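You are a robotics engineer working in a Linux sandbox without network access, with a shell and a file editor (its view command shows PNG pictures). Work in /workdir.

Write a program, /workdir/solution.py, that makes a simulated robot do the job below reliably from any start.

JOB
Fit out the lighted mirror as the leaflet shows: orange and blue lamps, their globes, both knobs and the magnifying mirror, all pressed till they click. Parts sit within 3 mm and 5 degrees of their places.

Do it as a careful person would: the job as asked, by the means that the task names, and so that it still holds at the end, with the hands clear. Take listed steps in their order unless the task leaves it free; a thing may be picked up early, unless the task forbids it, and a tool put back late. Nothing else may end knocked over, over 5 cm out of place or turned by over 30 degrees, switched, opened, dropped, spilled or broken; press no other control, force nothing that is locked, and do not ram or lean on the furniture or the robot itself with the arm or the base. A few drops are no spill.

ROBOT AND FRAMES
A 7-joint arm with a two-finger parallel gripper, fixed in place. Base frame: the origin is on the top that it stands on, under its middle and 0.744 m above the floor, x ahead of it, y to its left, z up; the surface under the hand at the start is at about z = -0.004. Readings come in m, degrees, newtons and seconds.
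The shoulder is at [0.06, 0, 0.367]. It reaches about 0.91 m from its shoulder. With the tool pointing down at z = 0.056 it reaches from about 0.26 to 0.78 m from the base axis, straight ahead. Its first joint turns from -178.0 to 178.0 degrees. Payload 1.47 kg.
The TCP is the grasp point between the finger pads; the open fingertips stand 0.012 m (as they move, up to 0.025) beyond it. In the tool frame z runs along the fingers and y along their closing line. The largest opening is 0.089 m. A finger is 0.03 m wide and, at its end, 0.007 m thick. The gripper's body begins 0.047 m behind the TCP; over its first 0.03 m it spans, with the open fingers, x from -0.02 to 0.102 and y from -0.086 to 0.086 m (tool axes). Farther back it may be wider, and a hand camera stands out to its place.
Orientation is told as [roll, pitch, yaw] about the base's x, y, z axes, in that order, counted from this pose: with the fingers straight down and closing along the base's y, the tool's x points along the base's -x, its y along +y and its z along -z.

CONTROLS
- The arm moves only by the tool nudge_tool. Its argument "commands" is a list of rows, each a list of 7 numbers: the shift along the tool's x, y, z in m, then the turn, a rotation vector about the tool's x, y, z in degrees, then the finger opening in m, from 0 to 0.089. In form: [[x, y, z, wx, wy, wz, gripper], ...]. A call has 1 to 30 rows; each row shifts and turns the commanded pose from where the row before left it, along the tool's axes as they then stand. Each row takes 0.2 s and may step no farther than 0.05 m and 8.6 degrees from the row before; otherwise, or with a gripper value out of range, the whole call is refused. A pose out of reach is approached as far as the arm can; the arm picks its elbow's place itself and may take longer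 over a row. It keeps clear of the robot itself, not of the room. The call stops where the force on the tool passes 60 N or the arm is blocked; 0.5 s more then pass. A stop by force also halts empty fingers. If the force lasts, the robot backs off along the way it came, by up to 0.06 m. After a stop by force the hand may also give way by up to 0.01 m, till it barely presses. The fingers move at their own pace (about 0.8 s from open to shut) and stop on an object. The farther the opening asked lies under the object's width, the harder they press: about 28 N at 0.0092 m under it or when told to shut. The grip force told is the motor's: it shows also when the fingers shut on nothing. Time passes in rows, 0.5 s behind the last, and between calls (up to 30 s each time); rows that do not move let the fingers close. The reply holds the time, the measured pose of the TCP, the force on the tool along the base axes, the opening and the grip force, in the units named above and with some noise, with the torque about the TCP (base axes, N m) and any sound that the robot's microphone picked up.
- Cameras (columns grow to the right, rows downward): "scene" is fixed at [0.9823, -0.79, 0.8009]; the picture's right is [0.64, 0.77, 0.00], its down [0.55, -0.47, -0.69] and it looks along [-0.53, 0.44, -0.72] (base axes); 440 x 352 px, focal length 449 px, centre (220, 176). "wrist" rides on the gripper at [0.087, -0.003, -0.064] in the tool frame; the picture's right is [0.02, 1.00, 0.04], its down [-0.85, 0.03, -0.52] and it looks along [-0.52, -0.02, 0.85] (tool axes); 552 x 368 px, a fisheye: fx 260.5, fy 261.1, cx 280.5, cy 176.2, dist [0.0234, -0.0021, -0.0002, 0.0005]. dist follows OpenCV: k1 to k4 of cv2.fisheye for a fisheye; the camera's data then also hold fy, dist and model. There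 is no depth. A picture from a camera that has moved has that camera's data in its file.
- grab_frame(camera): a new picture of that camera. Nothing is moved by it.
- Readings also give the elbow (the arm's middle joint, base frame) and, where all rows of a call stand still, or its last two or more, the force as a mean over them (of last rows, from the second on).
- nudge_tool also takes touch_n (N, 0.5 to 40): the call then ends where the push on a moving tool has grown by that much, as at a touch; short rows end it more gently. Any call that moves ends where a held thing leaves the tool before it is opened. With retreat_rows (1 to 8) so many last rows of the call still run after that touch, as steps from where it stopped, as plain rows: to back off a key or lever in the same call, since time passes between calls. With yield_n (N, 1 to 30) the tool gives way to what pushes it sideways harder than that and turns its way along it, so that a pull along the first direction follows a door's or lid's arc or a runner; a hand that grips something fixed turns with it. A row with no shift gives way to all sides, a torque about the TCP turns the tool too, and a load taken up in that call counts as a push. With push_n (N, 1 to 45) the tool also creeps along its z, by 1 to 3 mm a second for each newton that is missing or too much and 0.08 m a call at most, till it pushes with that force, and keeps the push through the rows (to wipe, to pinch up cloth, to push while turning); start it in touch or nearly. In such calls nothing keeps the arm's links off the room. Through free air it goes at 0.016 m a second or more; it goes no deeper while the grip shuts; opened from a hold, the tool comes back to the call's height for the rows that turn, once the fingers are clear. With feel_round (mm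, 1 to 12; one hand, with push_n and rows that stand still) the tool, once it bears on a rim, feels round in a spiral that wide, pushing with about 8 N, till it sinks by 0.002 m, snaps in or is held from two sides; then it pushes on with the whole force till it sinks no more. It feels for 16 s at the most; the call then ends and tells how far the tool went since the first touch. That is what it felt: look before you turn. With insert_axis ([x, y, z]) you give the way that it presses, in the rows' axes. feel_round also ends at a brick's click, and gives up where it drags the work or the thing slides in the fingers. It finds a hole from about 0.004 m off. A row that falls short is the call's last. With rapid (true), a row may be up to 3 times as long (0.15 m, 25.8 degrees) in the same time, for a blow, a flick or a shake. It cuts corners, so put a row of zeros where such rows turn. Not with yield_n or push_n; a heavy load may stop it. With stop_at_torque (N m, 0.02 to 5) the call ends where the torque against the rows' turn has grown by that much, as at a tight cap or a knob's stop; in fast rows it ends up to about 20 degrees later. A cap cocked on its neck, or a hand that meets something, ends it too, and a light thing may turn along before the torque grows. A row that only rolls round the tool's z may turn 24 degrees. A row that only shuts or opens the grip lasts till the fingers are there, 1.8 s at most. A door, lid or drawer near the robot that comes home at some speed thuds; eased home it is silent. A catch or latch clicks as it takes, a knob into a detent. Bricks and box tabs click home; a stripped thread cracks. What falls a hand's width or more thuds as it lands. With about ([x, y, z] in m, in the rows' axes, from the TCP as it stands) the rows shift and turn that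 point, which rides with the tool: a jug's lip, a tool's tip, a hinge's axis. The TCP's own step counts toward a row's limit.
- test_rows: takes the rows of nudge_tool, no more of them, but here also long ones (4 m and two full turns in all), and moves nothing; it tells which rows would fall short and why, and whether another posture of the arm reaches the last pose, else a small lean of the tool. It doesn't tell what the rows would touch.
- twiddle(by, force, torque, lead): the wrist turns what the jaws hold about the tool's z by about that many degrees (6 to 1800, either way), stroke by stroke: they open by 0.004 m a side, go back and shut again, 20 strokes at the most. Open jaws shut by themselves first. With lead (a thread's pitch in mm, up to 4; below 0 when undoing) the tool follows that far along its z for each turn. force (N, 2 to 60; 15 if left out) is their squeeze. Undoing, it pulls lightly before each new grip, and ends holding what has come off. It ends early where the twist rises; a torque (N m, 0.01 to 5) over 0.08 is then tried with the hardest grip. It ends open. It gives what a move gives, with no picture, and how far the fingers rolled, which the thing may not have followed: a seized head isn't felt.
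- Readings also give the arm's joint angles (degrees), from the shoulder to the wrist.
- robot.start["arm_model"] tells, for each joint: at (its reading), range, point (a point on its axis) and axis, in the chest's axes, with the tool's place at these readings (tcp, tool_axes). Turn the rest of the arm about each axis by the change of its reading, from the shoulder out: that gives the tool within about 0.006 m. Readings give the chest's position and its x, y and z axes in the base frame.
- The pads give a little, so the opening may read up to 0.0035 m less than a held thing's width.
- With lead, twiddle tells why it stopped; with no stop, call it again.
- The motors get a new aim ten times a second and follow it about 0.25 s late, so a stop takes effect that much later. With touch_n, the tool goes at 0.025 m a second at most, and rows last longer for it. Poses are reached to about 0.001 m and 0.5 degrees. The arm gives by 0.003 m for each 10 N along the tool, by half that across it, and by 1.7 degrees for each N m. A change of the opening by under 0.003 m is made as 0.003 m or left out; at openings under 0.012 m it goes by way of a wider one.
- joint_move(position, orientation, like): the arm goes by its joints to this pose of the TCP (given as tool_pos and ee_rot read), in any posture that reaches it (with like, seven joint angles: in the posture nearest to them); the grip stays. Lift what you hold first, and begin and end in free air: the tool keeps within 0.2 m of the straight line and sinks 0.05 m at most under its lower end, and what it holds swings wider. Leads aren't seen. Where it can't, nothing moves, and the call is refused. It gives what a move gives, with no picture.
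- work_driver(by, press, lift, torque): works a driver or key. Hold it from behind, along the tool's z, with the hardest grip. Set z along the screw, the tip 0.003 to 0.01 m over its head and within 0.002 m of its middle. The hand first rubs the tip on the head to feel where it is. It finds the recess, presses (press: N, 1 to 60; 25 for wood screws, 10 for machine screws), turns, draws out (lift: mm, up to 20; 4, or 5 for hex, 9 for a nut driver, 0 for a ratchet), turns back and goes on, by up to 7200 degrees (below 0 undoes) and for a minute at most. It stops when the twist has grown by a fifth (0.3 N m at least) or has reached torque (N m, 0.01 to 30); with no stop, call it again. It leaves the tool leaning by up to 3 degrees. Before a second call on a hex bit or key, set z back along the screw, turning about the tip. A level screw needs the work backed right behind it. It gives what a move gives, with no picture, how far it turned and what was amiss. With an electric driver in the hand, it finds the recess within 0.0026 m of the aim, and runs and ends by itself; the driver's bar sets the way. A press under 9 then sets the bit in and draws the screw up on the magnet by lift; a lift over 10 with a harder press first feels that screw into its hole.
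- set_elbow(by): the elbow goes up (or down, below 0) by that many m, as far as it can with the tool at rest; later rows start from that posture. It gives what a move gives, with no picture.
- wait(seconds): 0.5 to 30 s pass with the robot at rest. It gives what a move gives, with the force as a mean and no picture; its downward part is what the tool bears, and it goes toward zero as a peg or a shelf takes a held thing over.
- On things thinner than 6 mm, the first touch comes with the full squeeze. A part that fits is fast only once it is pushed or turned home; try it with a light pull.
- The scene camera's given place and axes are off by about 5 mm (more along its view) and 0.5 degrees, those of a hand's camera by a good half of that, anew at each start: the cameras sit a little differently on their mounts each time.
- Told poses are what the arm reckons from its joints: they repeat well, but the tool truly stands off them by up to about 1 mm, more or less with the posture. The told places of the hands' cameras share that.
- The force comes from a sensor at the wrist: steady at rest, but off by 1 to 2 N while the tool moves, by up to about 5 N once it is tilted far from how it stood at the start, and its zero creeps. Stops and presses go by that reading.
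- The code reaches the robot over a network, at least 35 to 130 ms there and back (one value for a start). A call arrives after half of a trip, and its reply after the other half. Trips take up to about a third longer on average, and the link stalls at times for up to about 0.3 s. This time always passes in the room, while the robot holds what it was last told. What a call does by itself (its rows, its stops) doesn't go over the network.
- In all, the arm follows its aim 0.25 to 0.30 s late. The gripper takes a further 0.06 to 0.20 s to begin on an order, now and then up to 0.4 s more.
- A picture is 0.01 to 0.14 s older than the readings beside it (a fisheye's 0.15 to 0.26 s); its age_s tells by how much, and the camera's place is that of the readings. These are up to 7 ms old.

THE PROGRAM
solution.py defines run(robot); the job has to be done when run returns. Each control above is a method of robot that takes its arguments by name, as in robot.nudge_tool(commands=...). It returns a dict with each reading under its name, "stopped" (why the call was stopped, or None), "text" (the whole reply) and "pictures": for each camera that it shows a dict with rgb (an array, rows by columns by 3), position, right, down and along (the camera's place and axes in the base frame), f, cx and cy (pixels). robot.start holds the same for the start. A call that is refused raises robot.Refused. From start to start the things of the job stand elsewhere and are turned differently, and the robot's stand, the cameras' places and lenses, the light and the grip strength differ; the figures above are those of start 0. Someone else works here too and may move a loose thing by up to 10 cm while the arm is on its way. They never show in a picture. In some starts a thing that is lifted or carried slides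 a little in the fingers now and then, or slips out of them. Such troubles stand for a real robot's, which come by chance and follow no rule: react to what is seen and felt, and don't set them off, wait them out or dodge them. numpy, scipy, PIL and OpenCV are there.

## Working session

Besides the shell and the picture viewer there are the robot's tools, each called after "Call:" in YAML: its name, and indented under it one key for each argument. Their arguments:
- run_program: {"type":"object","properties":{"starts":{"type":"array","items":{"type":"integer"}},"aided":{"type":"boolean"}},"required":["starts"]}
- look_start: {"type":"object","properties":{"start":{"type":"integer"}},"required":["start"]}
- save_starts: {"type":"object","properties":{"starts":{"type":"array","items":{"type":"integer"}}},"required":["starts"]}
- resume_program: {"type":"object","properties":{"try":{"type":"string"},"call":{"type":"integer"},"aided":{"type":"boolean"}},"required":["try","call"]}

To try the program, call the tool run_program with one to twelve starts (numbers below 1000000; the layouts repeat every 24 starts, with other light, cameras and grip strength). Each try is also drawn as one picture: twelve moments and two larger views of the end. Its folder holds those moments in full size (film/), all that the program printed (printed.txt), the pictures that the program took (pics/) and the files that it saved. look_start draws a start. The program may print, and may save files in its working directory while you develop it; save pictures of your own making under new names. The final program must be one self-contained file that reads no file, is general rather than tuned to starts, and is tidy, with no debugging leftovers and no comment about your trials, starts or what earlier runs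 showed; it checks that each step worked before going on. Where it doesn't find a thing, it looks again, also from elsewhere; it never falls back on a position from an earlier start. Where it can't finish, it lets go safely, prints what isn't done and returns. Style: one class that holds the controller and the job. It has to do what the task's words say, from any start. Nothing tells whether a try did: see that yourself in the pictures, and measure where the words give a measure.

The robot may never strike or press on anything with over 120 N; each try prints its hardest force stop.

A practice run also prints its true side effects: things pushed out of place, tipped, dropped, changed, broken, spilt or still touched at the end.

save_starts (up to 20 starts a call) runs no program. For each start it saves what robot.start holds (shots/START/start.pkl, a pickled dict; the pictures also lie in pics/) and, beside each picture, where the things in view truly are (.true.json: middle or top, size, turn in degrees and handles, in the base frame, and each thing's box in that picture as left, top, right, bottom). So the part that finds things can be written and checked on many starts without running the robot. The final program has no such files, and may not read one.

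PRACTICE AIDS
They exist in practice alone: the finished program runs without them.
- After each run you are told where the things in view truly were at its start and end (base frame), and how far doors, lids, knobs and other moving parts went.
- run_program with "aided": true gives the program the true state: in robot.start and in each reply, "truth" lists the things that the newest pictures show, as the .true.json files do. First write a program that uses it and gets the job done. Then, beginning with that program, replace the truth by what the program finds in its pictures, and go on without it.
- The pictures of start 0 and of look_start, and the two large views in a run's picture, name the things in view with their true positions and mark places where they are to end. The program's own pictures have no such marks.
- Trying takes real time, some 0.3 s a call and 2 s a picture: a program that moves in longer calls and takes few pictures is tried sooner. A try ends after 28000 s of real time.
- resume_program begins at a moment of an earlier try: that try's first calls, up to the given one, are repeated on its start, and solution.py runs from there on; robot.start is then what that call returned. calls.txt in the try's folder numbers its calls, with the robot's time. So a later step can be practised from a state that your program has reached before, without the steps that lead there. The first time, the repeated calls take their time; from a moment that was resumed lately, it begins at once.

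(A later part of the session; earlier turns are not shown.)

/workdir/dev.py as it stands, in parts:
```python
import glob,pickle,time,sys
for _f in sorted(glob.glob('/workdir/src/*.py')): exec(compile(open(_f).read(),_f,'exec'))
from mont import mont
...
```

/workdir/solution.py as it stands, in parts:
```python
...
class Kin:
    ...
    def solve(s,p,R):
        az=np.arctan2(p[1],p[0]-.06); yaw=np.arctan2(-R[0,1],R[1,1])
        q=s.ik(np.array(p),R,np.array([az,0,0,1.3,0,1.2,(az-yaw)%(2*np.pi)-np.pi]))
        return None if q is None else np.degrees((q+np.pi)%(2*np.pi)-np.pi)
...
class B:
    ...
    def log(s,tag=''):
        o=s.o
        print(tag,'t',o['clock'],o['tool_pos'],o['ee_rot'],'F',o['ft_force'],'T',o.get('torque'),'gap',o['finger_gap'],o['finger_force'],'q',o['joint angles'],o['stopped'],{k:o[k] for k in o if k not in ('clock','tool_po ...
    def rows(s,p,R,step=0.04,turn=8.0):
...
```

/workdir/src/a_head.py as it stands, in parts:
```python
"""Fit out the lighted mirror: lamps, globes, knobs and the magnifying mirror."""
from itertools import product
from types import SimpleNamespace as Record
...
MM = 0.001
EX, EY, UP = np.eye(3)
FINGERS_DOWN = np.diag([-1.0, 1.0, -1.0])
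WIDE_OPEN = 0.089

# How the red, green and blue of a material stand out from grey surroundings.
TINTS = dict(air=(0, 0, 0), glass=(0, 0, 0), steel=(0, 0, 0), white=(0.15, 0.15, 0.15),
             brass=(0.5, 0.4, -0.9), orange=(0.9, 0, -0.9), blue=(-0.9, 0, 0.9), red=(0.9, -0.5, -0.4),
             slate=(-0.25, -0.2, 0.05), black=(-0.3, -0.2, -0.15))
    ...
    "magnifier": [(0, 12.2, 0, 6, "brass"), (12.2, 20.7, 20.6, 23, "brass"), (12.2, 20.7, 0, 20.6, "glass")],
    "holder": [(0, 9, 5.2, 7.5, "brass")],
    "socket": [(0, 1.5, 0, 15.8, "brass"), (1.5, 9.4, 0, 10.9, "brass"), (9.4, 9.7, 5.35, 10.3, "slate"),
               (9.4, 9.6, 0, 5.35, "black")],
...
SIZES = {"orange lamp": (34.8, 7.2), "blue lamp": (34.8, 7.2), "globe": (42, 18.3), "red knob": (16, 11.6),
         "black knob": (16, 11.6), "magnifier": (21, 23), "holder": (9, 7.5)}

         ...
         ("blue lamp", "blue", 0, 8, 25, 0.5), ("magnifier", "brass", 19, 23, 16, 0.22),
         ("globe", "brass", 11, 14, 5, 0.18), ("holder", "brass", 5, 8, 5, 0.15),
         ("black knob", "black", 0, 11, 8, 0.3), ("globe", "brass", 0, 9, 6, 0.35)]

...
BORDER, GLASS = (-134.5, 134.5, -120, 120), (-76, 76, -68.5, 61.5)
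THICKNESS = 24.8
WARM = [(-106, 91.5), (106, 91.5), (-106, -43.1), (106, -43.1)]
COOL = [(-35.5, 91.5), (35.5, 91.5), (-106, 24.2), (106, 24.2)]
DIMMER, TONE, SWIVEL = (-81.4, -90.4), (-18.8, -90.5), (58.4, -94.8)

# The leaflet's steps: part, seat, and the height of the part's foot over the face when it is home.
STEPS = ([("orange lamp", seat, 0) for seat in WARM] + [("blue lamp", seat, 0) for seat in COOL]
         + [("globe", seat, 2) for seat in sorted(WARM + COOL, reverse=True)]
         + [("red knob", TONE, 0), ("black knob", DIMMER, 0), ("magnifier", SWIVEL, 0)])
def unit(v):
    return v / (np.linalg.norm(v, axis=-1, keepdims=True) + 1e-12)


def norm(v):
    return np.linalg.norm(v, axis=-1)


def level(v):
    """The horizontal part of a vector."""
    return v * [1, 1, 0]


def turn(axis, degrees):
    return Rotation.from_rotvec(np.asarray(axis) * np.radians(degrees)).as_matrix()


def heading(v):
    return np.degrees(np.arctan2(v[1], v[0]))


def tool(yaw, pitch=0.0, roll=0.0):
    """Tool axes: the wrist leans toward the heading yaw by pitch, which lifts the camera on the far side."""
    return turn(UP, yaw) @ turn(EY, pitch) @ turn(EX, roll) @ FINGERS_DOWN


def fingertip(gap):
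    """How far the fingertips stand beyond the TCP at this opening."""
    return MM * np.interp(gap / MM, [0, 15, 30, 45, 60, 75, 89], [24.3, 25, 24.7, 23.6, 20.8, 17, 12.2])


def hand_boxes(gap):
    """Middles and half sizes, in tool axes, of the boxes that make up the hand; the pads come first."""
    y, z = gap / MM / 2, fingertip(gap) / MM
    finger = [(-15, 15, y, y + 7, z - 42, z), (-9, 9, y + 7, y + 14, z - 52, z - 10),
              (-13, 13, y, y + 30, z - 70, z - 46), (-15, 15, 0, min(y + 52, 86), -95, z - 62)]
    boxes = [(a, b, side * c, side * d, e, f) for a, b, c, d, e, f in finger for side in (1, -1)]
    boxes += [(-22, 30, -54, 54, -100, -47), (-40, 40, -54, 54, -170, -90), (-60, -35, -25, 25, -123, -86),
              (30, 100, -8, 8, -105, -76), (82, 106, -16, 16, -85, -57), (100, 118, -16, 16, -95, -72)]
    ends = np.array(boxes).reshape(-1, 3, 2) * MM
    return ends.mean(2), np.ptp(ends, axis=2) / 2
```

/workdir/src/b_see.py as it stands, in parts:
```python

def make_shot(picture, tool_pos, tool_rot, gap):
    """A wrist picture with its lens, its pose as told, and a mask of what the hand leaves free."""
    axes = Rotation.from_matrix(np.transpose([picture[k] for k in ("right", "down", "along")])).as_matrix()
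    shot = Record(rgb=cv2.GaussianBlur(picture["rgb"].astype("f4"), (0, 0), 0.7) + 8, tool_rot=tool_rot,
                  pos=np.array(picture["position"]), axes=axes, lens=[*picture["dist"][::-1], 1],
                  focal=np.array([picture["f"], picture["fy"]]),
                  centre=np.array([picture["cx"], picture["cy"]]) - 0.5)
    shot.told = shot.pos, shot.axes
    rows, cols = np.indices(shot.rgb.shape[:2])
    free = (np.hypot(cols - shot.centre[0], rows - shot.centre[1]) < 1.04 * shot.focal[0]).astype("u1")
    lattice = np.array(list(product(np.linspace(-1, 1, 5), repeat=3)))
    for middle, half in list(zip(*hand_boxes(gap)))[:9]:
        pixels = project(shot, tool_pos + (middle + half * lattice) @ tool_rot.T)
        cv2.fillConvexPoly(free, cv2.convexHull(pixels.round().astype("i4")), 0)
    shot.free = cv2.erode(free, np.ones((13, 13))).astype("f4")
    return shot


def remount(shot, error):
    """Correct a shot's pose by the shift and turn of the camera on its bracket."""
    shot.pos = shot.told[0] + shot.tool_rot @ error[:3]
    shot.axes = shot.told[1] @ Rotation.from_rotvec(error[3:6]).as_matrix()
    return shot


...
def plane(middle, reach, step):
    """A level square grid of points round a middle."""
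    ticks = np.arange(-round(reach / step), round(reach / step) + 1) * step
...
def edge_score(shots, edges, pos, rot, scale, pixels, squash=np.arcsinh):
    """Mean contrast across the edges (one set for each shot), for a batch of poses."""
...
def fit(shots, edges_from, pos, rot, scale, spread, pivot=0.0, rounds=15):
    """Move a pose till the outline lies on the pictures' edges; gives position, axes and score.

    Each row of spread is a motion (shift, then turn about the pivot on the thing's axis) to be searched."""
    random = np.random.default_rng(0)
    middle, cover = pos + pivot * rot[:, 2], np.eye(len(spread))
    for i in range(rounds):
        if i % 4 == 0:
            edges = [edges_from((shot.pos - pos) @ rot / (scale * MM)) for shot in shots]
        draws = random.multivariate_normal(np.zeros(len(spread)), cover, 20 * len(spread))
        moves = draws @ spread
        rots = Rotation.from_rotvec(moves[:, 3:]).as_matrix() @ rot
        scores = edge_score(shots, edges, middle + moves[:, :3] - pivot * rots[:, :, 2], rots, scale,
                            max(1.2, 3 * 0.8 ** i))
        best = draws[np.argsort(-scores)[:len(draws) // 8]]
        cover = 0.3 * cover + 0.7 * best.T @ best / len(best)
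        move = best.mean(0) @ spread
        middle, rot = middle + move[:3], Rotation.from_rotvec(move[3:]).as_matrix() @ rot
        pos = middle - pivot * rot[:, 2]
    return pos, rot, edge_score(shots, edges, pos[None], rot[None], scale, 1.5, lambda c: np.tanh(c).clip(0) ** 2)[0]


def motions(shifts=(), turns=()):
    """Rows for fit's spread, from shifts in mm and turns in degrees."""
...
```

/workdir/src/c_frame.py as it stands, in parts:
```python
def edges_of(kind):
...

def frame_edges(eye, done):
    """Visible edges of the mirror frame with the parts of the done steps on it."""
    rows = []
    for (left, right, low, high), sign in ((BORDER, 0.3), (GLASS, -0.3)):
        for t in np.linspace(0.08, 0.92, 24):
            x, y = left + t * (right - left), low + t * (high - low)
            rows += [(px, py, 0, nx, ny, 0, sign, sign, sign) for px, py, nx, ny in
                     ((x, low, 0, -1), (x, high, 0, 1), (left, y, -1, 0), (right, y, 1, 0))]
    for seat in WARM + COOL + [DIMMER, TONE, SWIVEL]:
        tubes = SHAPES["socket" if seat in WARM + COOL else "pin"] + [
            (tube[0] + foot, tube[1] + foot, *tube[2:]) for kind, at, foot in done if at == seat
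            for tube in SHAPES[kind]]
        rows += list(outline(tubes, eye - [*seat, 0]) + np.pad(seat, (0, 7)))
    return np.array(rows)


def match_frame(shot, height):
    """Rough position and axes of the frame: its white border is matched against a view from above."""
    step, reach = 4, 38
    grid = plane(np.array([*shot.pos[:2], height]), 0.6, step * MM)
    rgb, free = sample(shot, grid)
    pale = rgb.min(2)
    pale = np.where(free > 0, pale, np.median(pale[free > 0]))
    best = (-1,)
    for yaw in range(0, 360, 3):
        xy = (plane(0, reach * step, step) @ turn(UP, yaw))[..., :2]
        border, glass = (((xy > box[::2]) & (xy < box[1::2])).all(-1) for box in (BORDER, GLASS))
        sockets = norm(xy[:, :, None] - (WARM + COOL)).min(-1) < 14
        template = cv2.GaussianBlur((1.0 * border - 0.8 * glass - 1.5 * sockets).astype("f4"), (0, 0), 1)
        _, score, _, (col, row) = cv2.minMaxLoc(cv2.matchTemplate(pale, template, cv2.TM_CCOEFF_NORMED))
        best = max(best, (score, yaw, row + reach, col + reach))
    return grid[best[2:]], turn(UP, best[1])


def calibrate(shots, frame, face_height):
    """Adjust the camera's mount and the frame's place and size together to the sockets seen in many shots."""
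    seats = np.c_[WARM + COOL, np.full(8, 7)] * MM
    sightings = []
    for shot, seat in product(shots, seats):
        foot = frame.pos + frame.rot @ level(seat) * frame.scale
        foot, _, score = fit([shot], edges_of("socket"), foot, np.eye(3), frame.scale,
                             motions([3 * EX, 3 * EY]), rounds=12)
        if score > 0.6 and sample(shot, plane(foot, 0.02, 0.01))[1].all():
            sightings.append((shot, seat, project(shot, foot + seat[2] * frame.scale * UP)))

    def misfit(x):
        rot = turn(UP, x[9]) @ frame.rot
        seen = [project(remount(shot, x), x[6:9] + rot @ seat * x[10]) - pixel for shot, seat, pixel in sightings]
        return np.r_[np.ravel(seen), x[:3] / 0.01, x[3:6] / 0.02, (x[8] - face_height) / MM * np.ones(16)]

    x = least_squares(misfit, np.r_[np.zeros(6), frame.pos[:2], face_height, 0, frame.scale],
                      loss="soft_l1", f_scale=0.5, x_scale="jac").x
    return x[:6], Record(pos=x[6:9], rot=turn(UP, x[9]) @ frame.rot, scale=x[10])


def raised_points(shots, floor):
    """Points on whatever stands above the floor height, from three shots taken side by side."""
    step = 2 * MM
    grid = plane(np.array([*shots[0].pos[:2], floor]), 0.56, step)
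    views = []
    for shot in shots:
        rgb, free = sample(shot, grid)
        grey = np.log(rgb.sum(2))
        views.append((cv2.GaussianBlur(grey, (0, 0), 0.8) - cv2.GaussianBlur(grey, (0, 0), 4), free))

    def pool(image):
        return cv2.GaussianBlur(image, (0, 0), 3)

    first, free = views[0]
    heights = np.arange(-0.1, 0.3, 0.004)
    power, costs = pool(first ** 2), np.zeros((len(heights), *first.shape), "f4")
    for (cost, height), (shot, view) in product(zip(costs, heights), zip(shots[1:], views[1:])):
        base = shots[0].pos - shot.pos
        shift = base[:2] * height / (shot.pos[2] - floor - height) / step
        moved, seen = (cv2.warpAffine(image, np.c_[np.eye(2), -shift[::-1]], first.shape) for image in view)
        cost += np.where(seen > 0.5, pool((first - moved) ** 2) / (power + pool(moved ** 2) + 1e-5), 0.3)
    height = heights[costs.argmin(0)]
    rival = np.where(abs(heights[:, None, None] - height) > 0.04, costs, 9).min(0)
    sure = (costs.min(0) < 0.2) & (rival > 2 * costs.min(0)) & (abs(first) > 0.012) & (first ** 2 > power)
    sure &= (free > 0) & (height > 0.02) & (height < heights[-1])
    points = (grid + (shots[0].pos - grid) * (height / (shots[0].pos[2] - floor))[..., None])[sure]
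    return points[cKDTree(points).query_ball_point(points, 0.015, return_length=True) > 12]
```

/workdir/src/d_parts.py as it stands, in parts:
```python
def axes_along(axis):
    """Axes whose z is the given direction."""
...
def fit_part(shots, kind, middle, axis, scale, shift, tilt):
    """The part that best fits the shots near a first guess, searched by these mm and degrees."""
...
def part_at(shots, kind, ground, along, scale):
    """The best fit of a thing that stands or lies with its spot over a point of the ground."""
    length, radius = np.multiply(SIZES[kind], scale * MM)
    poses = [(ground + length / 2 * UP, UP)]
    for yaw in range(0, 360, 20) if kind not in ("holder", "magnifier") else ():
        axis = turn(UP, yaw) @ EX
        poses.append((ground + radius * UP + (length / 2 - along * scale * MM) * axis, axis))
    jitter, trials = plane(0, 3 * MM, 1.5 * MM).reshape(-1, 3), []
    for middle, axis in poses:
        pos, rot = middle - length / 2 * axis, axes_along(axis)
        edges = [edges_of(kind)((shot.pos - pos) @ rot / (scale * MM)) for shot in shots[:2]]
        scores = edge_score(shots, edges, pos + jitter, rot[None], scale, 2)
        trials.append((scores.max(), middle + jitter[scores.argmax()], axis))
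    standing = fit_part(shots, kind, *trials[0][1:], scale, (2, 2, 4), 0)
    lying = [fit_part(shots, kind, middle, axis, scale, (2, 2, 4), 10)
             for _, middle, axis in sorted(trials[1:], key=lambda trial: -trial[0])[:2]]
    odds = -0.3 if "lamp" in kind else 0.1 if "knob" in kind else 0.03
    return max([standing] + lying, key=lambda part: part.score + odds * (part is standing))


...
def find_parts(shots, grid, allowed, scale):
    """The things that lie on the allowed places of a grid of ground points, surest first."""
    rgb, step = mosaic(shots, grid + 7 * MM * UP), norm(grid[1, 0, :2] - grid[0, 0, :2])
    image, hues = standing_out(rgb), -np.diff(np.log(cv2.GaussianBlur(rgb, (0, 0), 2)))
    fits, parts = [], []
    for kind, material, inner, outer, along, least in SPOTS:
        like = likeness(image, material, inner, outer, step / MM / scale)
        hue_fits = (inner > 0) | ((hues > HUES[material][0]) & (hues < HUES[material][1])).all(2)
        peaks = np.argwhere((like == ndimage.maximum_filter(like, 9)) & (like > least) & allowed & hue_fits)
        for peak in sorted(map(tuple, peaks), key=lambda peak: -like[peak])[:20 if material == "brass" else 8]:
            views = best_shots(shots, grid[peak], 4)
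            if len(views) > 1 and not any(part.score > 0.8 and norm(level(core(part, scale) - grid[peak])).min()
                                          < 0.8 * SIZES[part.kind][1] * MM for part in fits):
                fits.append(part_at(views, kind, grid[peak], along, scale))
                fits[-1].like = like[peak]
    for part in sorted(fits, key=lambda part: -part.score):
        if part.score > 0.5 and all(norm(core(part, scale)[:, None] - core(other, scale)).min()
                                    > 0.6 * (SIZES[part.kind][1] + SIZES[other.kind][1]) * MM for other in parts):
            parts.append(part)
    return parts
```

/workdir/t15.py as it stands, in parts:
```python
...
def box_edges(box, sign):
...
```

```bash
cd /workdir && python3 - <<'E'
import re
def sub(f,a,b):
    s=open(f).read(); assert s.count(a)==1,(f,a,s.count(a)); open(f,'w').write(s.replace(a,b))
A='src/a_head.py'
sub(A,'from itertools import product','from functools import lru_cache\nfrom itertools import product')
sub(A,'WIDE_OPEN = 0.089\n','''WIDE_OPEN = 0.089
HOVER = 0.05
CAMERA = np.array([0.087, -0.003, -0.064])
PEDESTAL, PEDESTAL_TOP = (-200, 150, -145, 290), 0.115
''')
sub(A,'''    "holder": [(0, 9, 5.2, 7.5, "brass")],\n''','')
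sub(A,'''"holder": (9, 7.5)}''','''"holder": (12, 7.8), "socket": (9.7, 10.9), "pin": (12, 3)}

# Where along a part the pads may take it, best first, and how far below that point they reach, in mm.
GRIPS = dict(lamp=((27, 30, 23, 17), (7, 4)), globe=((23, 28), (11, 6)), knob=((10, 14), (7, 2)),
             magnifier=((16.5,), (9, 3)))''')
sub(A,'''("globe", "brass", 11, 14, 5, 0.18), ("holder", "brass", 5, 8, 5, 0.15),
         ("black knob", "black", 0, 11, 8, 0.3), ("globe", "brass", 0, 9, 6, 0.35)]''','''("globe", "brass", 11, 14, 5, 0.15), ("black knob", "black", 0, 11, 8, 0.3),
         ("globe", "brass", 0, 9, 6, 0.35)]''')
sub(A,'''
# The leaflet's steps''','''
# The mat that the kit lies on, from its middle.
MAT, MAT_THICKNESS = (-327.5, 327.5, -158.5, 158.5), 8
HOLDERS = list(product((192.6, 240.4, 288), (-119, -66, -13)))[:-1]

# The leaflet's steps''')
sub(A,'def hand_boxes(gap)','@lru_cache(maxsize=None)\ndef hand_boxes(gap)')
sub(A,'def tool(yaw,','''def within(xy, box, margin=0):
    return ((xy[..., :2] + margin > box[::2]) & (xy[..., :2] - margin < box[1::2])).all(-1)


def tool(yaw,''')
sub(A,'def tool(yaw, pitch=0.0, roll=0.0)','def tool(yaw, pitch)')
sub(A,' @ turn(EX, roll) @',' @')
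C='src/c_frame.py'
sub(C,'''def frame_edges(eye, done):
    """Visible edges of the mirror frame with the parts of the done steps on it."""
    rows = []
    for (left, right, low, high), sign in ((BORDER, 0.3), (GLASS, -0.3)):
        for t in np.linspace(0.08, 0.92, 24):
            x, y = left + t * (right - left), low + t * (high - low)
            rows += [(px, py, 0, nx, ny, 0, sign, sign, sign) for px, py, nx, ny in
                     ((x, low, 0, -1), (x, high, 0, 1), (left, y, -1, 0), (right, y, 1, 0))]
''','''def box_edges(box, paler):
    """Edges round a level rectangle that is paler (or darker) than its surroundings."""
    left, right, low, high = box
    rows = []
    for x, y in np.linspace((left, low), (right, high), 28)[2:-2]:
        rows += [(px, py, 0, nx, ny, 0, paler, paler, paler) for px, py, nx, ny in
                 ((x, low, 0, -1), (x, high, 0, 1), (left, y, -1, 0), (right, y, 1, 0))]
    return np.array(rows)


def frame_edges(eye, done):
    """Visible edges of the mirror frame with the parts of the done steps on it."""
    rows = [*box_edges(BORDER, 0.3), *box_edges(GLASS, -0.3)]
''')
sub(C,'''        border, glass = (((xy > box[::2]) & (xy < box[1::2])).all(-1) for box in (BORDER, GLASS))
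''','''        border, glass = within(xy, BORDER), within(xy, GLASS)
''')
sub(C,'''def calibrate(''','''def find_mat(shots, frame):
    """The mat under the frame."""
    edges, best = box_edges(MAT, -0.3), (-1,)
    middles = plane(frame.pos - THICKNESS * frame.scale * MM * UP, 0.1, 0.007).reshape(-1, 3)
    for yaw in range(-25, 26):
        rot = turn(UP, yaw) @ frame.rot
        scores = edge_score(shots, [edges] * len(shots), middles, rot[None], frame.scale, 3, np.tanh)
        best = max(best, (scores.max(), scores.argmax(), yaw))
    pos, rot, _ = fit(shots, lambda eye: edges, middles[best[1]], turn(UP, best[2]) @ frame.rot, frame.scale,
                      motions([3 * EX, 3 * EY], [UP / 2]))
    return Record(pos=pos, rot=rot)


def calibrate(''')
sub(C,'''    step = 2 * MM
    grid = plane(np.array([*shots[0].pos[:2], floor]), 0.56, step)''','''    distance = shots[0].pos[2] - floor
    step = distance / 250
    grid = plane(np.array([*shots[0].pos[:2], floor]), 1.1 * distance, step)''')
sub(C,'heights = np.arange(-0.1, 0.3, 0.004)','heights = distance * (1 - 1 / np.linspace(0.8, 2.6, 130))')
sub(C,'> 0.04, costs, 9)','> distance / 12, costs, 9)')
sub(C,'(height > 0.02)','(height > distance / 25)')
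sub(C,'query_ball_point(points, 0.015, return_length=True) > 12','query_ball_point(points, 8 * step, return_length=True) > 14')
D='src/d_parts.py'
sub(D,'if kind not in ("holder", "magnifier") else','if kind != "magnifier" else')
sub(D,'[:20 if material == "brass" else 8]','[:16 if material == "brass" else 8]')
E
cat > src/e_arm.py <<'E'


def arm_model(start):
    """The arm's joints in the base frame, with limits that keep off the stops and off a straight elbow."""
    model, axes, origin = start["arm_model"], np.array(start["chest axes"]), np.array(start["chest position"])
    low, high = np.transpose(model["range"]) + [[6], [-6]]
    low[3] = 35
    return Record(at=np.array(model["at"]), points=model["point"] @ axes + origin, axes=unit(model["axis"] @ axes),
                  tcp=model["tcp"] @ axes + origin, rot=(model["tool_axes"] @ axes).T, low=low, high=high)


def forward(arm, joints):
    """TCP, tool axes, and the joints' points and axes, for rows of joint angles."""
    rot, shift, points, axes = np.tile(np.eye(3), (len(joints), 1, 1)), 0, [], []
    for point, axis, angles in zip(arm.points, arm.axes, (joints - arm.at).T):
        points.append(rot @ point + shift)
        axes.append(rot @ axis)
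        rot = rot @ turn(axis, angles[:, None])
        shift = points[-1] - rot @ point
    return rot @ arm.tcp + shift, rot @ arm.rot, np.stack(points, 1), np.stack(axes, 1)


def inverse(arm, pos, rot, joints):
    """Joint angles near the given ones for a batch of poses, and whether each pose is reached."""
    for _ in range(30):
        tcp, tool_rot, points, axes = forward(arm, joints)
        error = np.c_[pos - tcp, 0.3 * Rotation.from_matrix(rot @ tool_rot.transpose(0, 2, 1)).as_rotvec()]
        motion = np.concatenate([np.cross(axes, tcp[:, None] - points), 0.3 * axes], 2)
        ease = np.where((joints > arm.low) & (joints < arm.high), [1, 1, 0.2, 1, 1, 1, 1], 0.01)[..., None]
        normal = motion.transpose(0, 2, 1) @ (ease * motion) + 2e-4 * np.eye(6)
        step = np.degrees(ease * motion @ np.linalg.solve(normal, error[..., None]))[..., 0]
        joints = (joints + step / np.maximum(1, abs(step).max(1, keepdims=True) / 20)).clip(arm.low, arm.high)
    return joints, norm(error) < MM


def postures(arm, pos, rot):
    """Elbow-up joint angles for a batch of poses, and whether each pose is reached."""
    seeds = np.tile([0.0, 10, 0, 120, 0, 50, 0], (len(pos), 1))
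    seeds[:, 0] = heading((pos - arm.points[0]).T)
    seeds[:, 6] = (seeds[:, 0] - heading(rot[:, :, 1].T) + 90) % 360 - 180
    joints, reached = inverse(arm, pos, rot, seeds)
    seeds[:, 6] = -170 * np.sign(seeds[:, 6])
    others, also = inverse(arm, pos, rot, seeds)
    return np.where(reached[:, None], joints, others), reached | also


def surface(part, scale):
    """Points on the cylinder round a part."""
    length, radius = SIZES[part.kind]
    rings = [(s, radius) for s in np.linspace(-length / 2, length / 2, int(length / 6) + 2)]
    points = [(r * np.cos(angle), r * np.sin(angle), s)
              for s, r in rings + [(-length / 2, radius / 2), (length / 2, radius / 2)]
              for angle in np.linspace(0, 2 * np.pi, int(r) + 5, endpoint=False)]
    return part.middle + points @ axes_along(part.axis).T * scale * MM


def hand_distance(pose, obstacles):
    """The least distance of the hand from obstacles, which are rows of point and radius."""
    middles, halves = hand_boxes(pose.gap)
    local = (obstacles[:, :3] - pose.pos) @ pose.rot
    near = (abs(local - [0.03, 0, -0.075]) < [0.125, 0.12, 0.135]).all(1)
    apart = np.maximum.reduce([abs(local[near, i, None] - middles[:, i]) - halves[:, i] for i in range(3)])
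    apart[:, 4:] -= 2 * MM
    return (apart - obstacles[near, 3:]).min(initial=0.02)


def grasps(part, scale, ground):
    """Poses of the hand that pinch a part, each with a cost and with how the part then sits in the hand."""
    length, radius = np.multiply(SIZES[part.kind], scale * MM)
    spots, depths = GRIPS[part.kind.split()[-1]]
    aside = axes_along(part.axis)[:, 1]
    if abs(part.axis[2]) > 0.9:
        lines = [(turn(part.axis, angle) @ aside, 2 * radius, 0) for angle in range(0, 180, 15)]
        spots = spots[:1]
    else:
        lines = [(turn(part.axis, angle) @ aside, 2 * radius, abs(angle) / 15) for angle in (0, -12, 12, -25, 25)]
    holds = [(line, width, spot * scale * MM - length / 2, cost + 0.3 * rank)
             for (line, width, cost), (rank, spot) in product(lines, enumerate(spots))]
    if abs(part.axis[2]) < 0.6:
        holds.append((part.axis, length, 0, 1.5))
    for (line, width, along, cost), side, pitch, depth, margin in product(
            holds, (1, -1), (0, 15, -15, -25, 30, 42, 50, 55), depths, (6, 3)):
        down = unit(line[2] * line - UP)
        rot = np.c_[np.cross(side * line, down), side * line, down] @ turn(EY, pitch)
        point, gap = part.middle + along * part.axis, width + 2 * margin * MM
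        room = (point[2] - ground - 0.6 * MM - (gap / 2 + 7 * MM) * abs(line[2])) / -down[2]
        reach, slope = min(depth * MM, room), abs(np.sin(np.radians(pitch))) + 1e-9
        if reach > 2 * MM:
            edge = min(30 * MM, reach / slope) / 2
            pinch = np.array([np.sign(pitch) * (edge - 15 * MM), 0,
                              fingertip(width) - (reach - slope * edge) / np.cos(np.radians(pitch))])
            held = Record(kind=part.kind, middle=pinch - along * part.axis @ rot, axis=part.axis @ rot, width=width)
            yield Record(pos=point - rot @ pinch, rot=rot, gap=gap, held=held,
                         cost=cost + (pitch / 50) ** 2 + 2 * (1 - reach / MM / depths[0]) + (margin < 6))


def placings(held, middle, axis):
    """Poses of the hand that bring a held part to a place."""
    for angle in range(0, 360, 15):
        rot = turn(axis, angle) @ axes_along(axis) @ axes_along(held.axis).T
        if rot[2, 2] < -0.35:
            yield Record(pos=middle - rot @ held.middle, rot=rot, gap=held.width + 8 * MM, cost=5 * abs(rot[2, 1]))


def in_room(held, pos, rot):
    """Where a held part is when the hand has this pose."""
    return Record(kind=held.kind, middle=pos + rot @ held.middle, axis=rot @ held.axis, score=1, like=1)
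E
cat > src/f_job.py <<'E'


class Fitter:
    """The controller and the job. A step that goes wrong raises RuntimeError and is tried anew."""

    def __init__(self, robot):
        self.robot, self.arm = robot, arm_model(robot.start)
        self.opening, self.held, self.clicked = WIDE_OPEN, None, False
        self.mount, self.frame, self.mat, self.table = np.zeros(6), None, None, 0.3
        self.cloud, self.parts, self.done, self.misses = np.empty((0, 3)), [], [], []
        self.note(robot.start)
        self.last_seen = self.pos

    # ---- Moving

    def note(self, reply):
        self.pos, self.joints, self.force = (np.array(reply[key]) for key in ("tool_pos", "joint angles", "ft_force"))
        self.rot = Rotation.from_euler("xyz", reply["ee_rot"], degrees=True).as_matrix() @ FINGERS_DOWN
        self.gap, self.stopped = reply["finger_gap"], reply["stopped"]
        self.clicked |= any(sound in str(reply.get("heard")) for sound in ("snap", "click"))
        if self.held and self.gap < 4 * MM:
            self.held, self.last_seen = None, self.pos
            raise RuntimeError("the part has left the fingers")

    def nudge(self, shift, rot=None, pace=0.03, **options):
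        """Shift the tool in a straight line while it turns to rot; tells whether it was stopped."""
        twist = Rotation.from_matrix(np.eye(3) if rot is None else self.rot.T @ rot).as_rotvec(degrees=True)
        count = min(30, int(max(norm(shift) / pace, norm(twist) / 6)) + 1)
        rows = [[*shift @ self.rot @ turn(twist, i / count) / count, *twist / count, self.opening]
                for i in range(count)]
        self.note(self.robot.nudge_tool(commands=np.array(rows).tolist(), **options))
        return bool(self.stopped)

    def grip(self, opening):
        self.opening = opening
        self.nudge(np.zeros(3))

    def lower(self, pos, rot, slow, touch):
        """Go down to pos, the last of the way slowly, till the push grows; tells whether it touched."""
        return ((self.pos[2] > pos[2] + slow and self.nudge(pos + slow * UP - self.pos, rot, 4 * MM, touch_n=4))
                or self.nudge(pos - self.pos, rot, 1.2 * MM, touch_n=touch))

    def travel(self, goal):
        """Go to a planned pose's hover by the lowest clear way."""
        obstacles, routes = self.obstacles(), []
        seeds = np.linspace(self.joints, goal.joints, int(abs(goal.joints - self.joints).max() / 50) + 2)
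        pos, rot = forward(self.arm, seeds)[:2]
        line = np.linspace(pos[0], pos[-1], len(seeds))
        for lift in (0, 0.02, 0.04, 0.07, 0.12, 0.2, 0.3):
            raised = np.maximum(line, [-9, -9, line[:, 2].min() + lift])
            route = np.vstack([self.joints, inverse(self.arm, raised, rot, seeds)[0], goal.joints])
            room = self.room_along(np.concatenate(np.linspace(route[:-1], route[1:], 12, axis=1)), obstacles)
            routes.append((room.min() - min(12 * MM, room[0] - 2 * MM, room[-1] - 2 * MM), route))
            if routes[-1][0] >= 0 and room[12:-12].min() > 12 * MM:
                routes = routes[-1:]
                break
        spare, route = max(routes[::-1], key=lambda option: option[0])
        if spare < -8 * MM:
            raise RuntimeError("no clear way")
        for pos, rot, joints in zip(*forward(self.arm, route)[:2], route):
            if abs(joints - self.joints).max() > 0.7:
                angles = Rotation.from_matrix(rot @ FINGERS_DOWN).as_euler("xyz", degrees=True)
                self.note(self.robot.joint_move(position=pos.tolist(), orientation=angles.tolist(),
                                                like=joints.tolist()))
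                if self.stopped:
                    raise RuntimeError(f"the arm was stopped: {self.stopped}")

    # ---- Knowing what is where

    def seat(self, seat, height):
        return self.frame.pos + self.frame.rot @ [*seat, height] * self.frame.scale * MM

    def standing(self, kind, seat, foot):
        return Record(kind=kind, middle=self.seat(seat, foot + SIZES[kind][0] / 2), axis=UP)

    def fixtures(self):
        """The sockets, pins and fitted parts on the frame, and the holder rings on the mat."""
        if not self.mat:
            return []
        steps = [("socket", seat, 0) for seat in WARM + COOL] + [("pin", seat, 0) for seat in (DIMMER, TONE, SWIVEL)]
        rings = self.mat.pos + np.c_[HOLDERS, np.full(8, 6)] @ self.mat.rot.T * self.frame.scale * MM
        return ([self.standing(*step) for step in steps + self.done]
                + [Record(kind="holder", middle=middle, axis=UP) for middle in rings])

    def ground(self, points, margin=0):
        """The height of the table, mat, frame or robot's pedestal under points; the margin is in mm."""
        height = np.full(points.shape[:-1], self.table)
        for slab, box in ((self.mat, MAT), (self.frame, BORDER)) if self.mat else ():
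            height[within((points - slab.pos) @ slab.rot / (self.frame.scale * MM), box, margin)] = slab.pos[2]
        return np.where(within(points / MM, PEDESTAL), np.maximum(height, PEDESTAL_TOP), height)

    def grounded(self, points):
        return level(points) + self.ground(points)[..., None] * UP

    def obstacles(self, without=None):
        """Rows of point and radius that cover everything that stands on the ground."""
        balls = [(*self.arm.points[0, :2], z, 0.075) for z in np.arange(0.1, 0.45, 0.04)]
        balls += [(x, y, z, 0.003 + 0.07 * (z - self.table)) for x, y, top in self.cloud
                  for z in np.arange(top, self.table + 0.01, -0.03)]
        shells = [surface(part, self.frame.scale) for part in self.fixtures() + self.parts if part is not without]
        if self.mat:
            corners = np.array([self.seat((BORDER[i], BORDER[j]), 0) for i, j in ((0, 2), (0, 3), (1, 3), (1, 2))])
            shells += list(np.linspace(corners, np.roll(corners, 1, 0), 40))
        return np.vstack([balls] + [np.pad(shell, ((0, 0), (0, 1))) for shell in shells])

    def hand_room(self, pose, obstacles):
        """The hand's clearance in a pose; the pads may graze the ground."""
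        middles, halves = hand_boxes(pose.gap)
        points = pose.pos + (middles[:, None] + halves[:, None] * LATTICE) @ pose.rot.T
        heights = (points[..., 2] - self.ground(points, 1.5)).min(1)
        return min(heights[:2].min() + 3.5 * MM, heights[2:].min(), hand_distance(pose, obstacles))

    def arm_room(self, joints, obstacles):
        """The clearance of the wrist and forearm in each of these postures."""
        tcp, rot, points, _ = forward(self.arm, joints)
        middles = np.r_[[tcp - 0.19 * rot[:, :, 2], tcp - 0.245 * rot[:, :, 2]],
                        np.linspace(points[:, 5], points[:, 3], 6)[:4]]
        apart, nearest = cKDTree(obstacles[:, :3]).query(middles)
        room = np.minimum(apart - obstacles[nearest, 3], middles[..., 2] - self.ground(middles, 30))
        return (room.T - [0.045, 0.05, 0.065, 0.055, 0.055, 0.06]).min(1)

    def room_along(self, joints, obstacles):
        """The clearance of the arm, the hand and what it holds in each of these postures."""
        room, tree = self.arm_room(joints, obstacles), cKDTree(obstacles[:, :3])
        load = surface(self.held, self.frame.scale) if self.held else np.zeros((1, 3))
        for i, (pos, rot) in enumerate(zip(*forward(self.arm, joints)[:2])):
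            points = pos + load @ rot.T
            room[i] = min(room[i], self.hand_room(Record(pos=pos, rot=rot, gap=round(self.gap, 3)), obstacles),
                          tree.query(points, distance_upper_bound=0.02)[0].min(),
                          (points[:, 2] - self.ground(points)).min())
        return room

    def rank(self, poses, obstacles, enough, least, hover=HOVER):
        """The poses that are in reach and have the least clearance or more, best first."""
        poses = [Record(**vars(pose), room=self.hand_room(pose, obstacles)) for pose in poses]
        poses = [pose for pose in poses if pose.room >= least]
        if not poses:
            return []
        pos, rot = np.array([pose.pos for pose in poses]), np.array([pose.rot for pose in poses])
        joints, reached = postures(self.arm, pos, rot)
        above, also = inverse(self.arm, pos + hover * UP, rot, joints)
        for pose, pose.joints, room in zip(poses, above, np.where(reached & also, self.arm_room(joints, obstacles), -1)):
            pose.room = min(pose.room, room)
            pose.cost += 4 * max(0, 1 - pose.room / enough) + abs(pose.joints - self.joints).sum() / 500
            pose.cost += (pose.joints[[2, 4, 6]] / [60, 120, 200]) ** 4 @ np.ones(3)
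            pose.cost += 3 * sum(norm(pose.pos - miss.pos) < 0.015 and np.trace(pose.rot.T @ miss.rot) > 2.85
                                 for miss in self.misses)
        return sorted((pose for pose in poses if pose.room >= least), key=lambda pose: pose.cost)

    def approach(self, poses):
        """Travel to the first of these ranked poses that the arm can get to, and give it."""
        for pose in poses[:4]:
            try:
                self.travel(pose)
                return pose
            except self.robot.Refused:
                self.misses.append(pose)
        raise RuntimeError("no clear pose is in reach")

    # ---- Looking

    def shoot(self):
        self.note(self.robot.wait(seconds=0.5))
        picture = self.robot.grab_frame(camera="wrist")["pictures"]["wrist"]
        return remount(make_shot(picture, self.pos, self.rot, round(self.gap, 3)), self.mount)

    def look_at(self, point, distance, shifts, yaws=range(0, 360, 30), pitch=-5):
        """Shots of a point from above: one, and one more after each level shift along the tool's x and y."""
        if not self.held and self.opening < WIDE_OPEN:
            self.grip(WIDE_OPEN)
        ways, obstacles = np.cumsum([(0, 0, 0)] + [(*shift, 0) for shift in shifts], 0), self.obstacles()
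        poses = []
        for yaw, lean, farther in product(yaws, (0, 15, -15, 30, -35), (1, 1.3, 1.7)):
            rot = tool(yaw, pitch + lean)
            middle = point - rot @ (CAMERA + distance * farther * np.array([-0.3, 0, 0.95]))
            stops = middle + (ways - ways.mean(0)) @ tool(yaw, 0).T
            if all(self.hand_room(Record(pos=pos, rot=rot, gap=WIDE_OPEN), obstacles) > 0.012 for pos in stops[1:]):
                poses.append(Record(pos=stops[0], rot=rot, gap=WIDE_OPEN, stops=stops,
                                    cost=abs(lean) / 15 + 5 * farther))
        pose = self.approach(self.rank(poses, obstacles, 0.02, 0.012, hover=0))
        shots = [self.shoot()]
        for stop in pose.stops[1:]:
            self.nudge(stop - self.pos)
            shots.append(self.shoot())
        return shots

    def fit_frame(self, shots, shift=3):
        """Adjust the frame's place to the shots; tells whether it was there."""
        pos, rot, score = fit(shots, lambda eye: frame_edges(eye, self.done), self.frame.pos, self.frame.rot,
                              self.frame.scale, motions([shift * EX, shift * EY], [shift / 3 * UP]))
        if score > 0.5:
            self.frame.pos, self.frame.rot = pos, rot
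        return score > 0.5

    def find_frame(self):
        """Look for the frame from high up."""
        for bearing in (-20, 10, -50, 40):
            shots = self.look_at(0.42 * turn(UP, bearing) @ EX, 0.55, [], [180 + bearing])
            self.frame.pos, self.frame.rot = match_frame(shots[0], self.frame.pos[2])
            if self.fit_frame(shots, 5) or not self.mat:
                return
        raise RuntimeError("the mirror frame isn't to be seen")

    def check_frame(self):
        """Measure the frame's place anew from close by."""
        if not self.fit_frame(self.look_at(self.frame.pos, 0.28, []), 6):
            self.find_frame()
            self.fit_frame(self.look_at(self.frame.pos, 0.28, []), 6)

    def map_room(self, triples):
        """Keep the highest point in each small column of whatever else stands about."""
        floor = self.frame.pos[2] - (THICKNESS + MAT_THICKNESS) * self.frame.scale * MM
        points = np.concatenate([raised_points(triple, floor) for triple in triples])
        if self.mat:
            known = cKDTree(np.concatenate([surface(part, self.frame.scale) for part in self.fixtures() + self.parts]))
            points = points[(known.query(points)[0] > 0.018) & (points[:, 2] > self.ground(points, 12) + 0.012)]
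        points = points[~within((points - self.frame.pos) @ self.frame.rot / MM, BORDER, 15)]
        points = points[np.argsort(-points[:, 2])]
        self.cloud = points[np.unique(points[:, :2] // 0.012, axis=0, return_index=True)[1]]
        self.table = floor

    def scan(self, shots, point, radius):
        """Renew what is known of the loose parts within a radius of a point."""
        grid = self.grounded(plane(point, radius + 0.03, 1.5 * MM))
        taken = [part.middle for part in self.fixtures()] + list(self.cloud[self.cloud[:, 2] > self.table + 0.065])
        apart = cKDTree(level(np.array(taken))).query(level(grid), distance_upper_bound=0.01)[0]
        allowed = (norm(level(grid - point)) < radius) & (apart > 5 * MM) & (grid[..., 2] < PEDESTAL_TOP)
        found = []
        for part in find_parts(shots, grid, allowed, self.frame.scale):
            shell = surface(part, self.frame.scale)
            if -7 * MM < (shell[:, 2] - self.ground(shell, -4)).min() < 12 * MM:
                found.append(part)
        self.parts = found + [part for part in self.parts if norm(level(part.middle - point)) > radius - 0.02
                              and all(norm(part.middle - new.middle) > 0.012 for new in found)]
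        return found

    def wanted(self, kind):
        """The likeliest loose parts of a kind, as many as are still to be fitted, and how many more are needed."""
        count = sum(step[0] == kind for step in STEPS if step not in self.done)
        parts = sorted((part for part in self.parts if part.kind == kind), key=lambda part: -part.score - part.like)
        return parts[:count], count - len(parts[:count])

    def search(self, kind):
        """Look all over the table, from where a part was last seen outward, till one of this kind turns up."""
        spots = [self.seat(spot, -THICKNESS) for spot in product(range(-500, 501, 200), (-120, 80, 280))]
        for spot in [self.last_seen] + sorted(spots, key=lambda spot: norm(spot - self.last_seen)):
            try:
                self.scan(self.look_at(self.grounded(spot), 0.26, [(0, 0.08)]), spot, 0.17)
            except RuntimeError:
                continue
            if self.wanted(kind)[0]:
                return
        raise RuntimeError(f"no {kind} is to be found")

    def survey(self):
        """Find the frame and the things round it, calibrate the camera, and take stock of the parts."""
        self.nudge(max(0, 0.42 - self.pos[2]) * UP)
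        self.frame = Record(pos=0.03 * UP, rot=np.eye(3), scale=1)
        self.find_frame()
        triples = [self.look_at(self.seat(spot, 0), 0.52, [(0, 0.045), (0.045, -0.045)])
                   for spot in ((250, 200), (0, 300), (-300, 200))]
        self.map_room(triples)
        shots = [triple[0] for triple in triples]
        for yaw, pitch in ((180, 20), (290, 5), (180, -10), (70, 35)):
            shots += self.look_at(self.frame.pos, 0.27, [], heading(self.frame.pos) + yaw + np.array([0, -20, 20]), pitch)
        self.frame.pos, self.frame.rot, _ = fit(shots[3:], lambda eye: frame_edges(eye, []), self.frame.pos,
                                                self.frame.rot, 1, motions(5 * np.eye(3), [2 * UP]))
        self.mount, self.frame = calibrate(shots, self.frame, self.feel_top(self.seat((0, 80), 0), 15 * MM))
        self.nudge(HOVER * UP)
        triples = [[remount(shot, self.mount) for shot in triple] for triple in triples]
        self.mat = find_mat([triple[0] for triple in triples], self.frame)
        for spot in ((330, -60), (330, 190), (0, 190), (-330, 190), (-330, -60), (0, -100)):
            triples.append(self.look_at(self.seat(spot, -THICKNESS), 0.32, [(0, 0.04), (0.04, -0.04)]))
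        self.map_room(triples[:3])
        self.scan([triple[i] for triple in triples[3:] for i in (1, 2)], self.seat((0, 50), 0), 0.55)
        self.map_room(triples)

    def locate(self, kind):
        """The next part of a kind, measured from close by."""
        for _ in range(6):
            if not self.wanted(kind)[0]:
                self.search(kind)
            part = min(self.wanted(kind)[0], key=self.failures)
            self.last_seen = part.middle
            shots = self.look_at(part.middle, 0.2, [(0, 0.08)])
            for radius in (0.07, 0.15):
                found = [new for new in self.scan(shots, part.middle, radius)
                         if new.kind == kind and norm(new.middle - part.middle) < 0.03]
                if found:
                    return min(found, key=lambda new: norm(new.middle - part.middle)), shots
        raise RuntimeError(f"no {kind} is where it seemed to be")

    def failures(self, part):
        return sum(norm(level(miss.pos - part.middle)) < 0.03 for miss in self.misses)

    # ---- Handling

    def plan_grasps(self, part, least):
        obstacles = self.obstacles(without=part)
        obstacles = obstacles[norm(level(obstacles[:, :3] - part.middle)) < 0.4]
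        return self.rank(grasps(part, self.frame.scale, self.ground(part.middle)), obstacles, 4 * MM, least)

    def plan_insertion(self, held, step, obstacles):
        return self.rank(placings(held, self.standing(*step).middle + 1.3 * MM * UP, UP), obstacles, 6 * MM, 0.5 * MM)

    def direct(self, poses, step):
        """The best of these grasps with which the part can go straight to its seat, as a list."""
        obstacles = self.obstacles()
        for pose in poses:
            if pose.held.axis[2] < -0.35 and pose.cost < 7 and self.plan_insertion(pose.held, step, obstacles):
                return [pose]
        return []

    def pick(self, step):
        """Take up a part for the step; tells whether it is held so that it can go straight to its seat."""
        part, shots = self.locate(step[0])
        poses = self.plan_grasps(part, (1 - self.failures(part)) * MM)
        direct = self.direct(poses, step)
        self.misses.append((direct + poses + [Record(pos=part.middle, rot=np.eye(3))])[0])
        if not poses:
            raise RuntimeError("there is no room for the fingers")
        self.grip(self.misses[-1].gap)
        pose = self.approach(self.misses[-1:])
        shot = self.shoot()
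        upright = abs(part.axis[2]) > 0.9
        seen = fit_part([shot], part.kind, part.middle, part.axis, self.frame.scale, (1.5, 1.5, 0.1), 0)
        if seen.score < 0.35 or norm(seen.middle - part.middle) > 4 * MM:
            raise RuntimeError("the part isn't where it was")
        seen = fit_part(shots + [shot], part.kind, part.middle, part.axis, self.frame.scale, (1, 1, 1), 0 if upright else 3)
        target = pose.pos + level(seen.middle - part.middle)
        self.lower(target, pose.rot, 6 * MM, 4)
        if norm(self.pos - target) > 3 * MM:
            raise RuntimeError("the fingers didn't get down to the part")
        self.grip(0)
        if abs(self.gap - pose.held.width) > 4 * MM:
            self.grip(pose.gap)
            raise RuntimeError("the fingers didn't close on the part")
        self.misses.pop()
        self.parts = [other for other in self.parts if other is not part]
        self.held = pose.held
        self.held.middle = self.held.middle + (target - self.pos) @ self.rot * [1, 0, 1]
        self.nudge(HOVER * UP, pace=0.015)
        return bool(direct)

    def release(self, gap):
        part, self.held = in_room(self.held, self.pos, self.rot), None
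        self.last_seen = part.middle
        self.grip(gap)
        self.nudge(HOVER * UP, pace=0.015)
        return part

    def lay_down(self, step):
        """Put the held part on a free spot, turned so that it can be taken straight to its seat from there."""
        obstacles, kind = self.obstacles(), self.held.kind
        length, radius = np.multiply(SIZES[kind], self.frame.scale * MM)
        spots = self.grounded(plane(self.mat.pos, 0.4, 0.025).reshape(-1, 3))
        spots = spots[(self.ground(spots, 35) == self.mat.pos[2]) & (self.ground(spots, -30) == self.mat.pos[2])]
        free = cKDTree(obstacles[:, :2]).query(spots[:, :2])[0]
        merit = free.clip(0, 0.06) - 0.04 * norm(spots - self.pos) - 0.3 * (abs(norm(spots) - 0.53) - 0.12).clip(0)
        rests = [(radius, turn(UP, yaw) @ EX) for yaw in range(0, 360, 30)]
        rests = rests if "lamp" in kind else [(length / 2, UP), (length / 2 + 8 * MM, UP)] + rests
        choices = []
        for spot, (height, axis) in product(spots[np.argsort(-merit)[:15:3]], rests):
            part = Record(kind=kind, middle=spot + height * UP, axis=axis)
            poses = self.rank(placings(self.held, part.middle, axis), obstacles, 4 * MM, MM)
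            choices += poses
            if poses and self.direct([pose for pose in self.plan_grasps(part, 3 * MM) if pose.cost < 3.5], step):
                choices = poses
                break
        pose = self.approach(choices)
        self.lower(pose.pos - 2 * MM * UP, pose.rot, 10 * MM, 3)
        self.parts.append(self.release(pose.gap))

    def look_in_hand(self):
        """Measure how the part sits in the fingers, and the frame's place with it."""
        shot, part = self.shoot(), in_room(self.held, self.pos, self.rot)
        rot, half = axes_along(part.axis), SIZES[part.kind][0] / 2 * self.frame.scale * MM
        x, y, z = self.rot.T
        pos, rot, score = fit([shot], edges_of(part.kind), part.middle - half * part.axis, rot, self.frame.scale,
                              motions([2 * x, y / 2, 2 * z], [2 * y, 2 * np.cross(y, part.axis)]), half)
        self.seen = ((pos + half * rot[:, 2] - self.pos) @ self.rot, rot[:, 2] @ self.rot, score)
        return self.fit_frame([shot], 2)

    def insert(self, step):
        """Set the held part into its seat and let go; gives where it then stands."""
        pose = self.approach(self.plan_insertion(self.held, step, self.obstacles()))
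        self.look_in_hand()
        home = self.standing(*step).middle - pose.rot @ self.held.middle
        self.clicked = False
        self.lower(home - 2 * MM * UP, pose.rot, 18 * MM, 7)
        if 15 * MM > self.pos[2] - home[2] > 4.5 * MM:
            self.note(self.robot.nudge_tool(commands=[[0] * 7] * 5, feel_round=4, push_n=12,
                                            insert_axis=(-UP @ self.rot).tolist()))
        if self.pos[2] - home[2] > 4.5 * MM:
            raise RuntimeError("the part doesn't go into its seat")
        return self.release(pose.gap)

    def feel_top(self, top, doubt):
        """Touch a point from above with the shut fingers; gives the height at which they touched."""
        self.grip(0)
        poses = [Record(pos=top - tool(yaw, 0) @ UP * fingertip(0), rot=tool(yaw, 0), gap=0, cost=0)
                 for yaw in range(0, 360, 15)]
        pose = self.approach(self.rank(poses, self.obstacles(), 0.01, -0.01))
        if not self.lower(pose.pos - doubt * UP, pose.rot, 2 * doubt, 3):
            raise RuntimeError("nothing is under the fingers")
        return self.pos[2] - fingertip(0)

    def press(self, step, part):
        """Press a part from above till it clicks or sits on the bottom of its seat."""
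        kind, seat, foot = step
        home = self.seat(seat, foot + SIZES[kind][0])[2]
        proud = self.feel_top(level(part.middle) + home * UP, 5 * MM) - home
        if proud > 5 * MM:
            raise RuntimeError("the part stands too high")
        zero, outward = self.force, unit(level(self.pos))
        for _ in range(16):
            push = self.force - zero
            if self.clicked or push[2] > 46:
                break
            sink = min(4 * MM, (52 - push[2]) / 2500)
            self.nudge(level(push) / 4000 - sink * (UP + outward / 2), pace=1.5 * MM)
        self.nudge(HOVER * UP)
        if not self.clicked and (kind != "globe" or proud > 2.5 * MM):
            print(f"The {kind} didn't click.")

    def recover(self, step):
        """Get the hand empty and into free air after something went wrong."""
        try:
            self.nudge(max(0.02, self.frame.pos[2] + 0.08 - self.pos[2]) * UP, pace=0.015)
            if self.held:
                self.lay_down(step)
        except (RuntimeError, self.robot.Refused) as trouble:
            print(f"While recovering: {trouble}.")

    def fit_step(self, step):
        for _ in range(12):
            try:
                if self.held or self.pick(step):
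                    self.press(step, self.insert(step))
                    self.done.append(step)
                    self.check_frame()
                    return
                self.lay_down(step)
            except (RuntimeError, self.robot.Refused) as trouble:
                print(f"Trouble with a {step[0]}: {trouble}.")
                self.recover(step)
        raise RuntimeError(f"a {step[0]} couldn't be fitted")

    def run(self):
        try:
            self.survey()
            for step in STEPS:
                self.fit_step(step)
            print("All parts are fitted.")
        except (RuntimeError, self.robot.Refused) as trouble:
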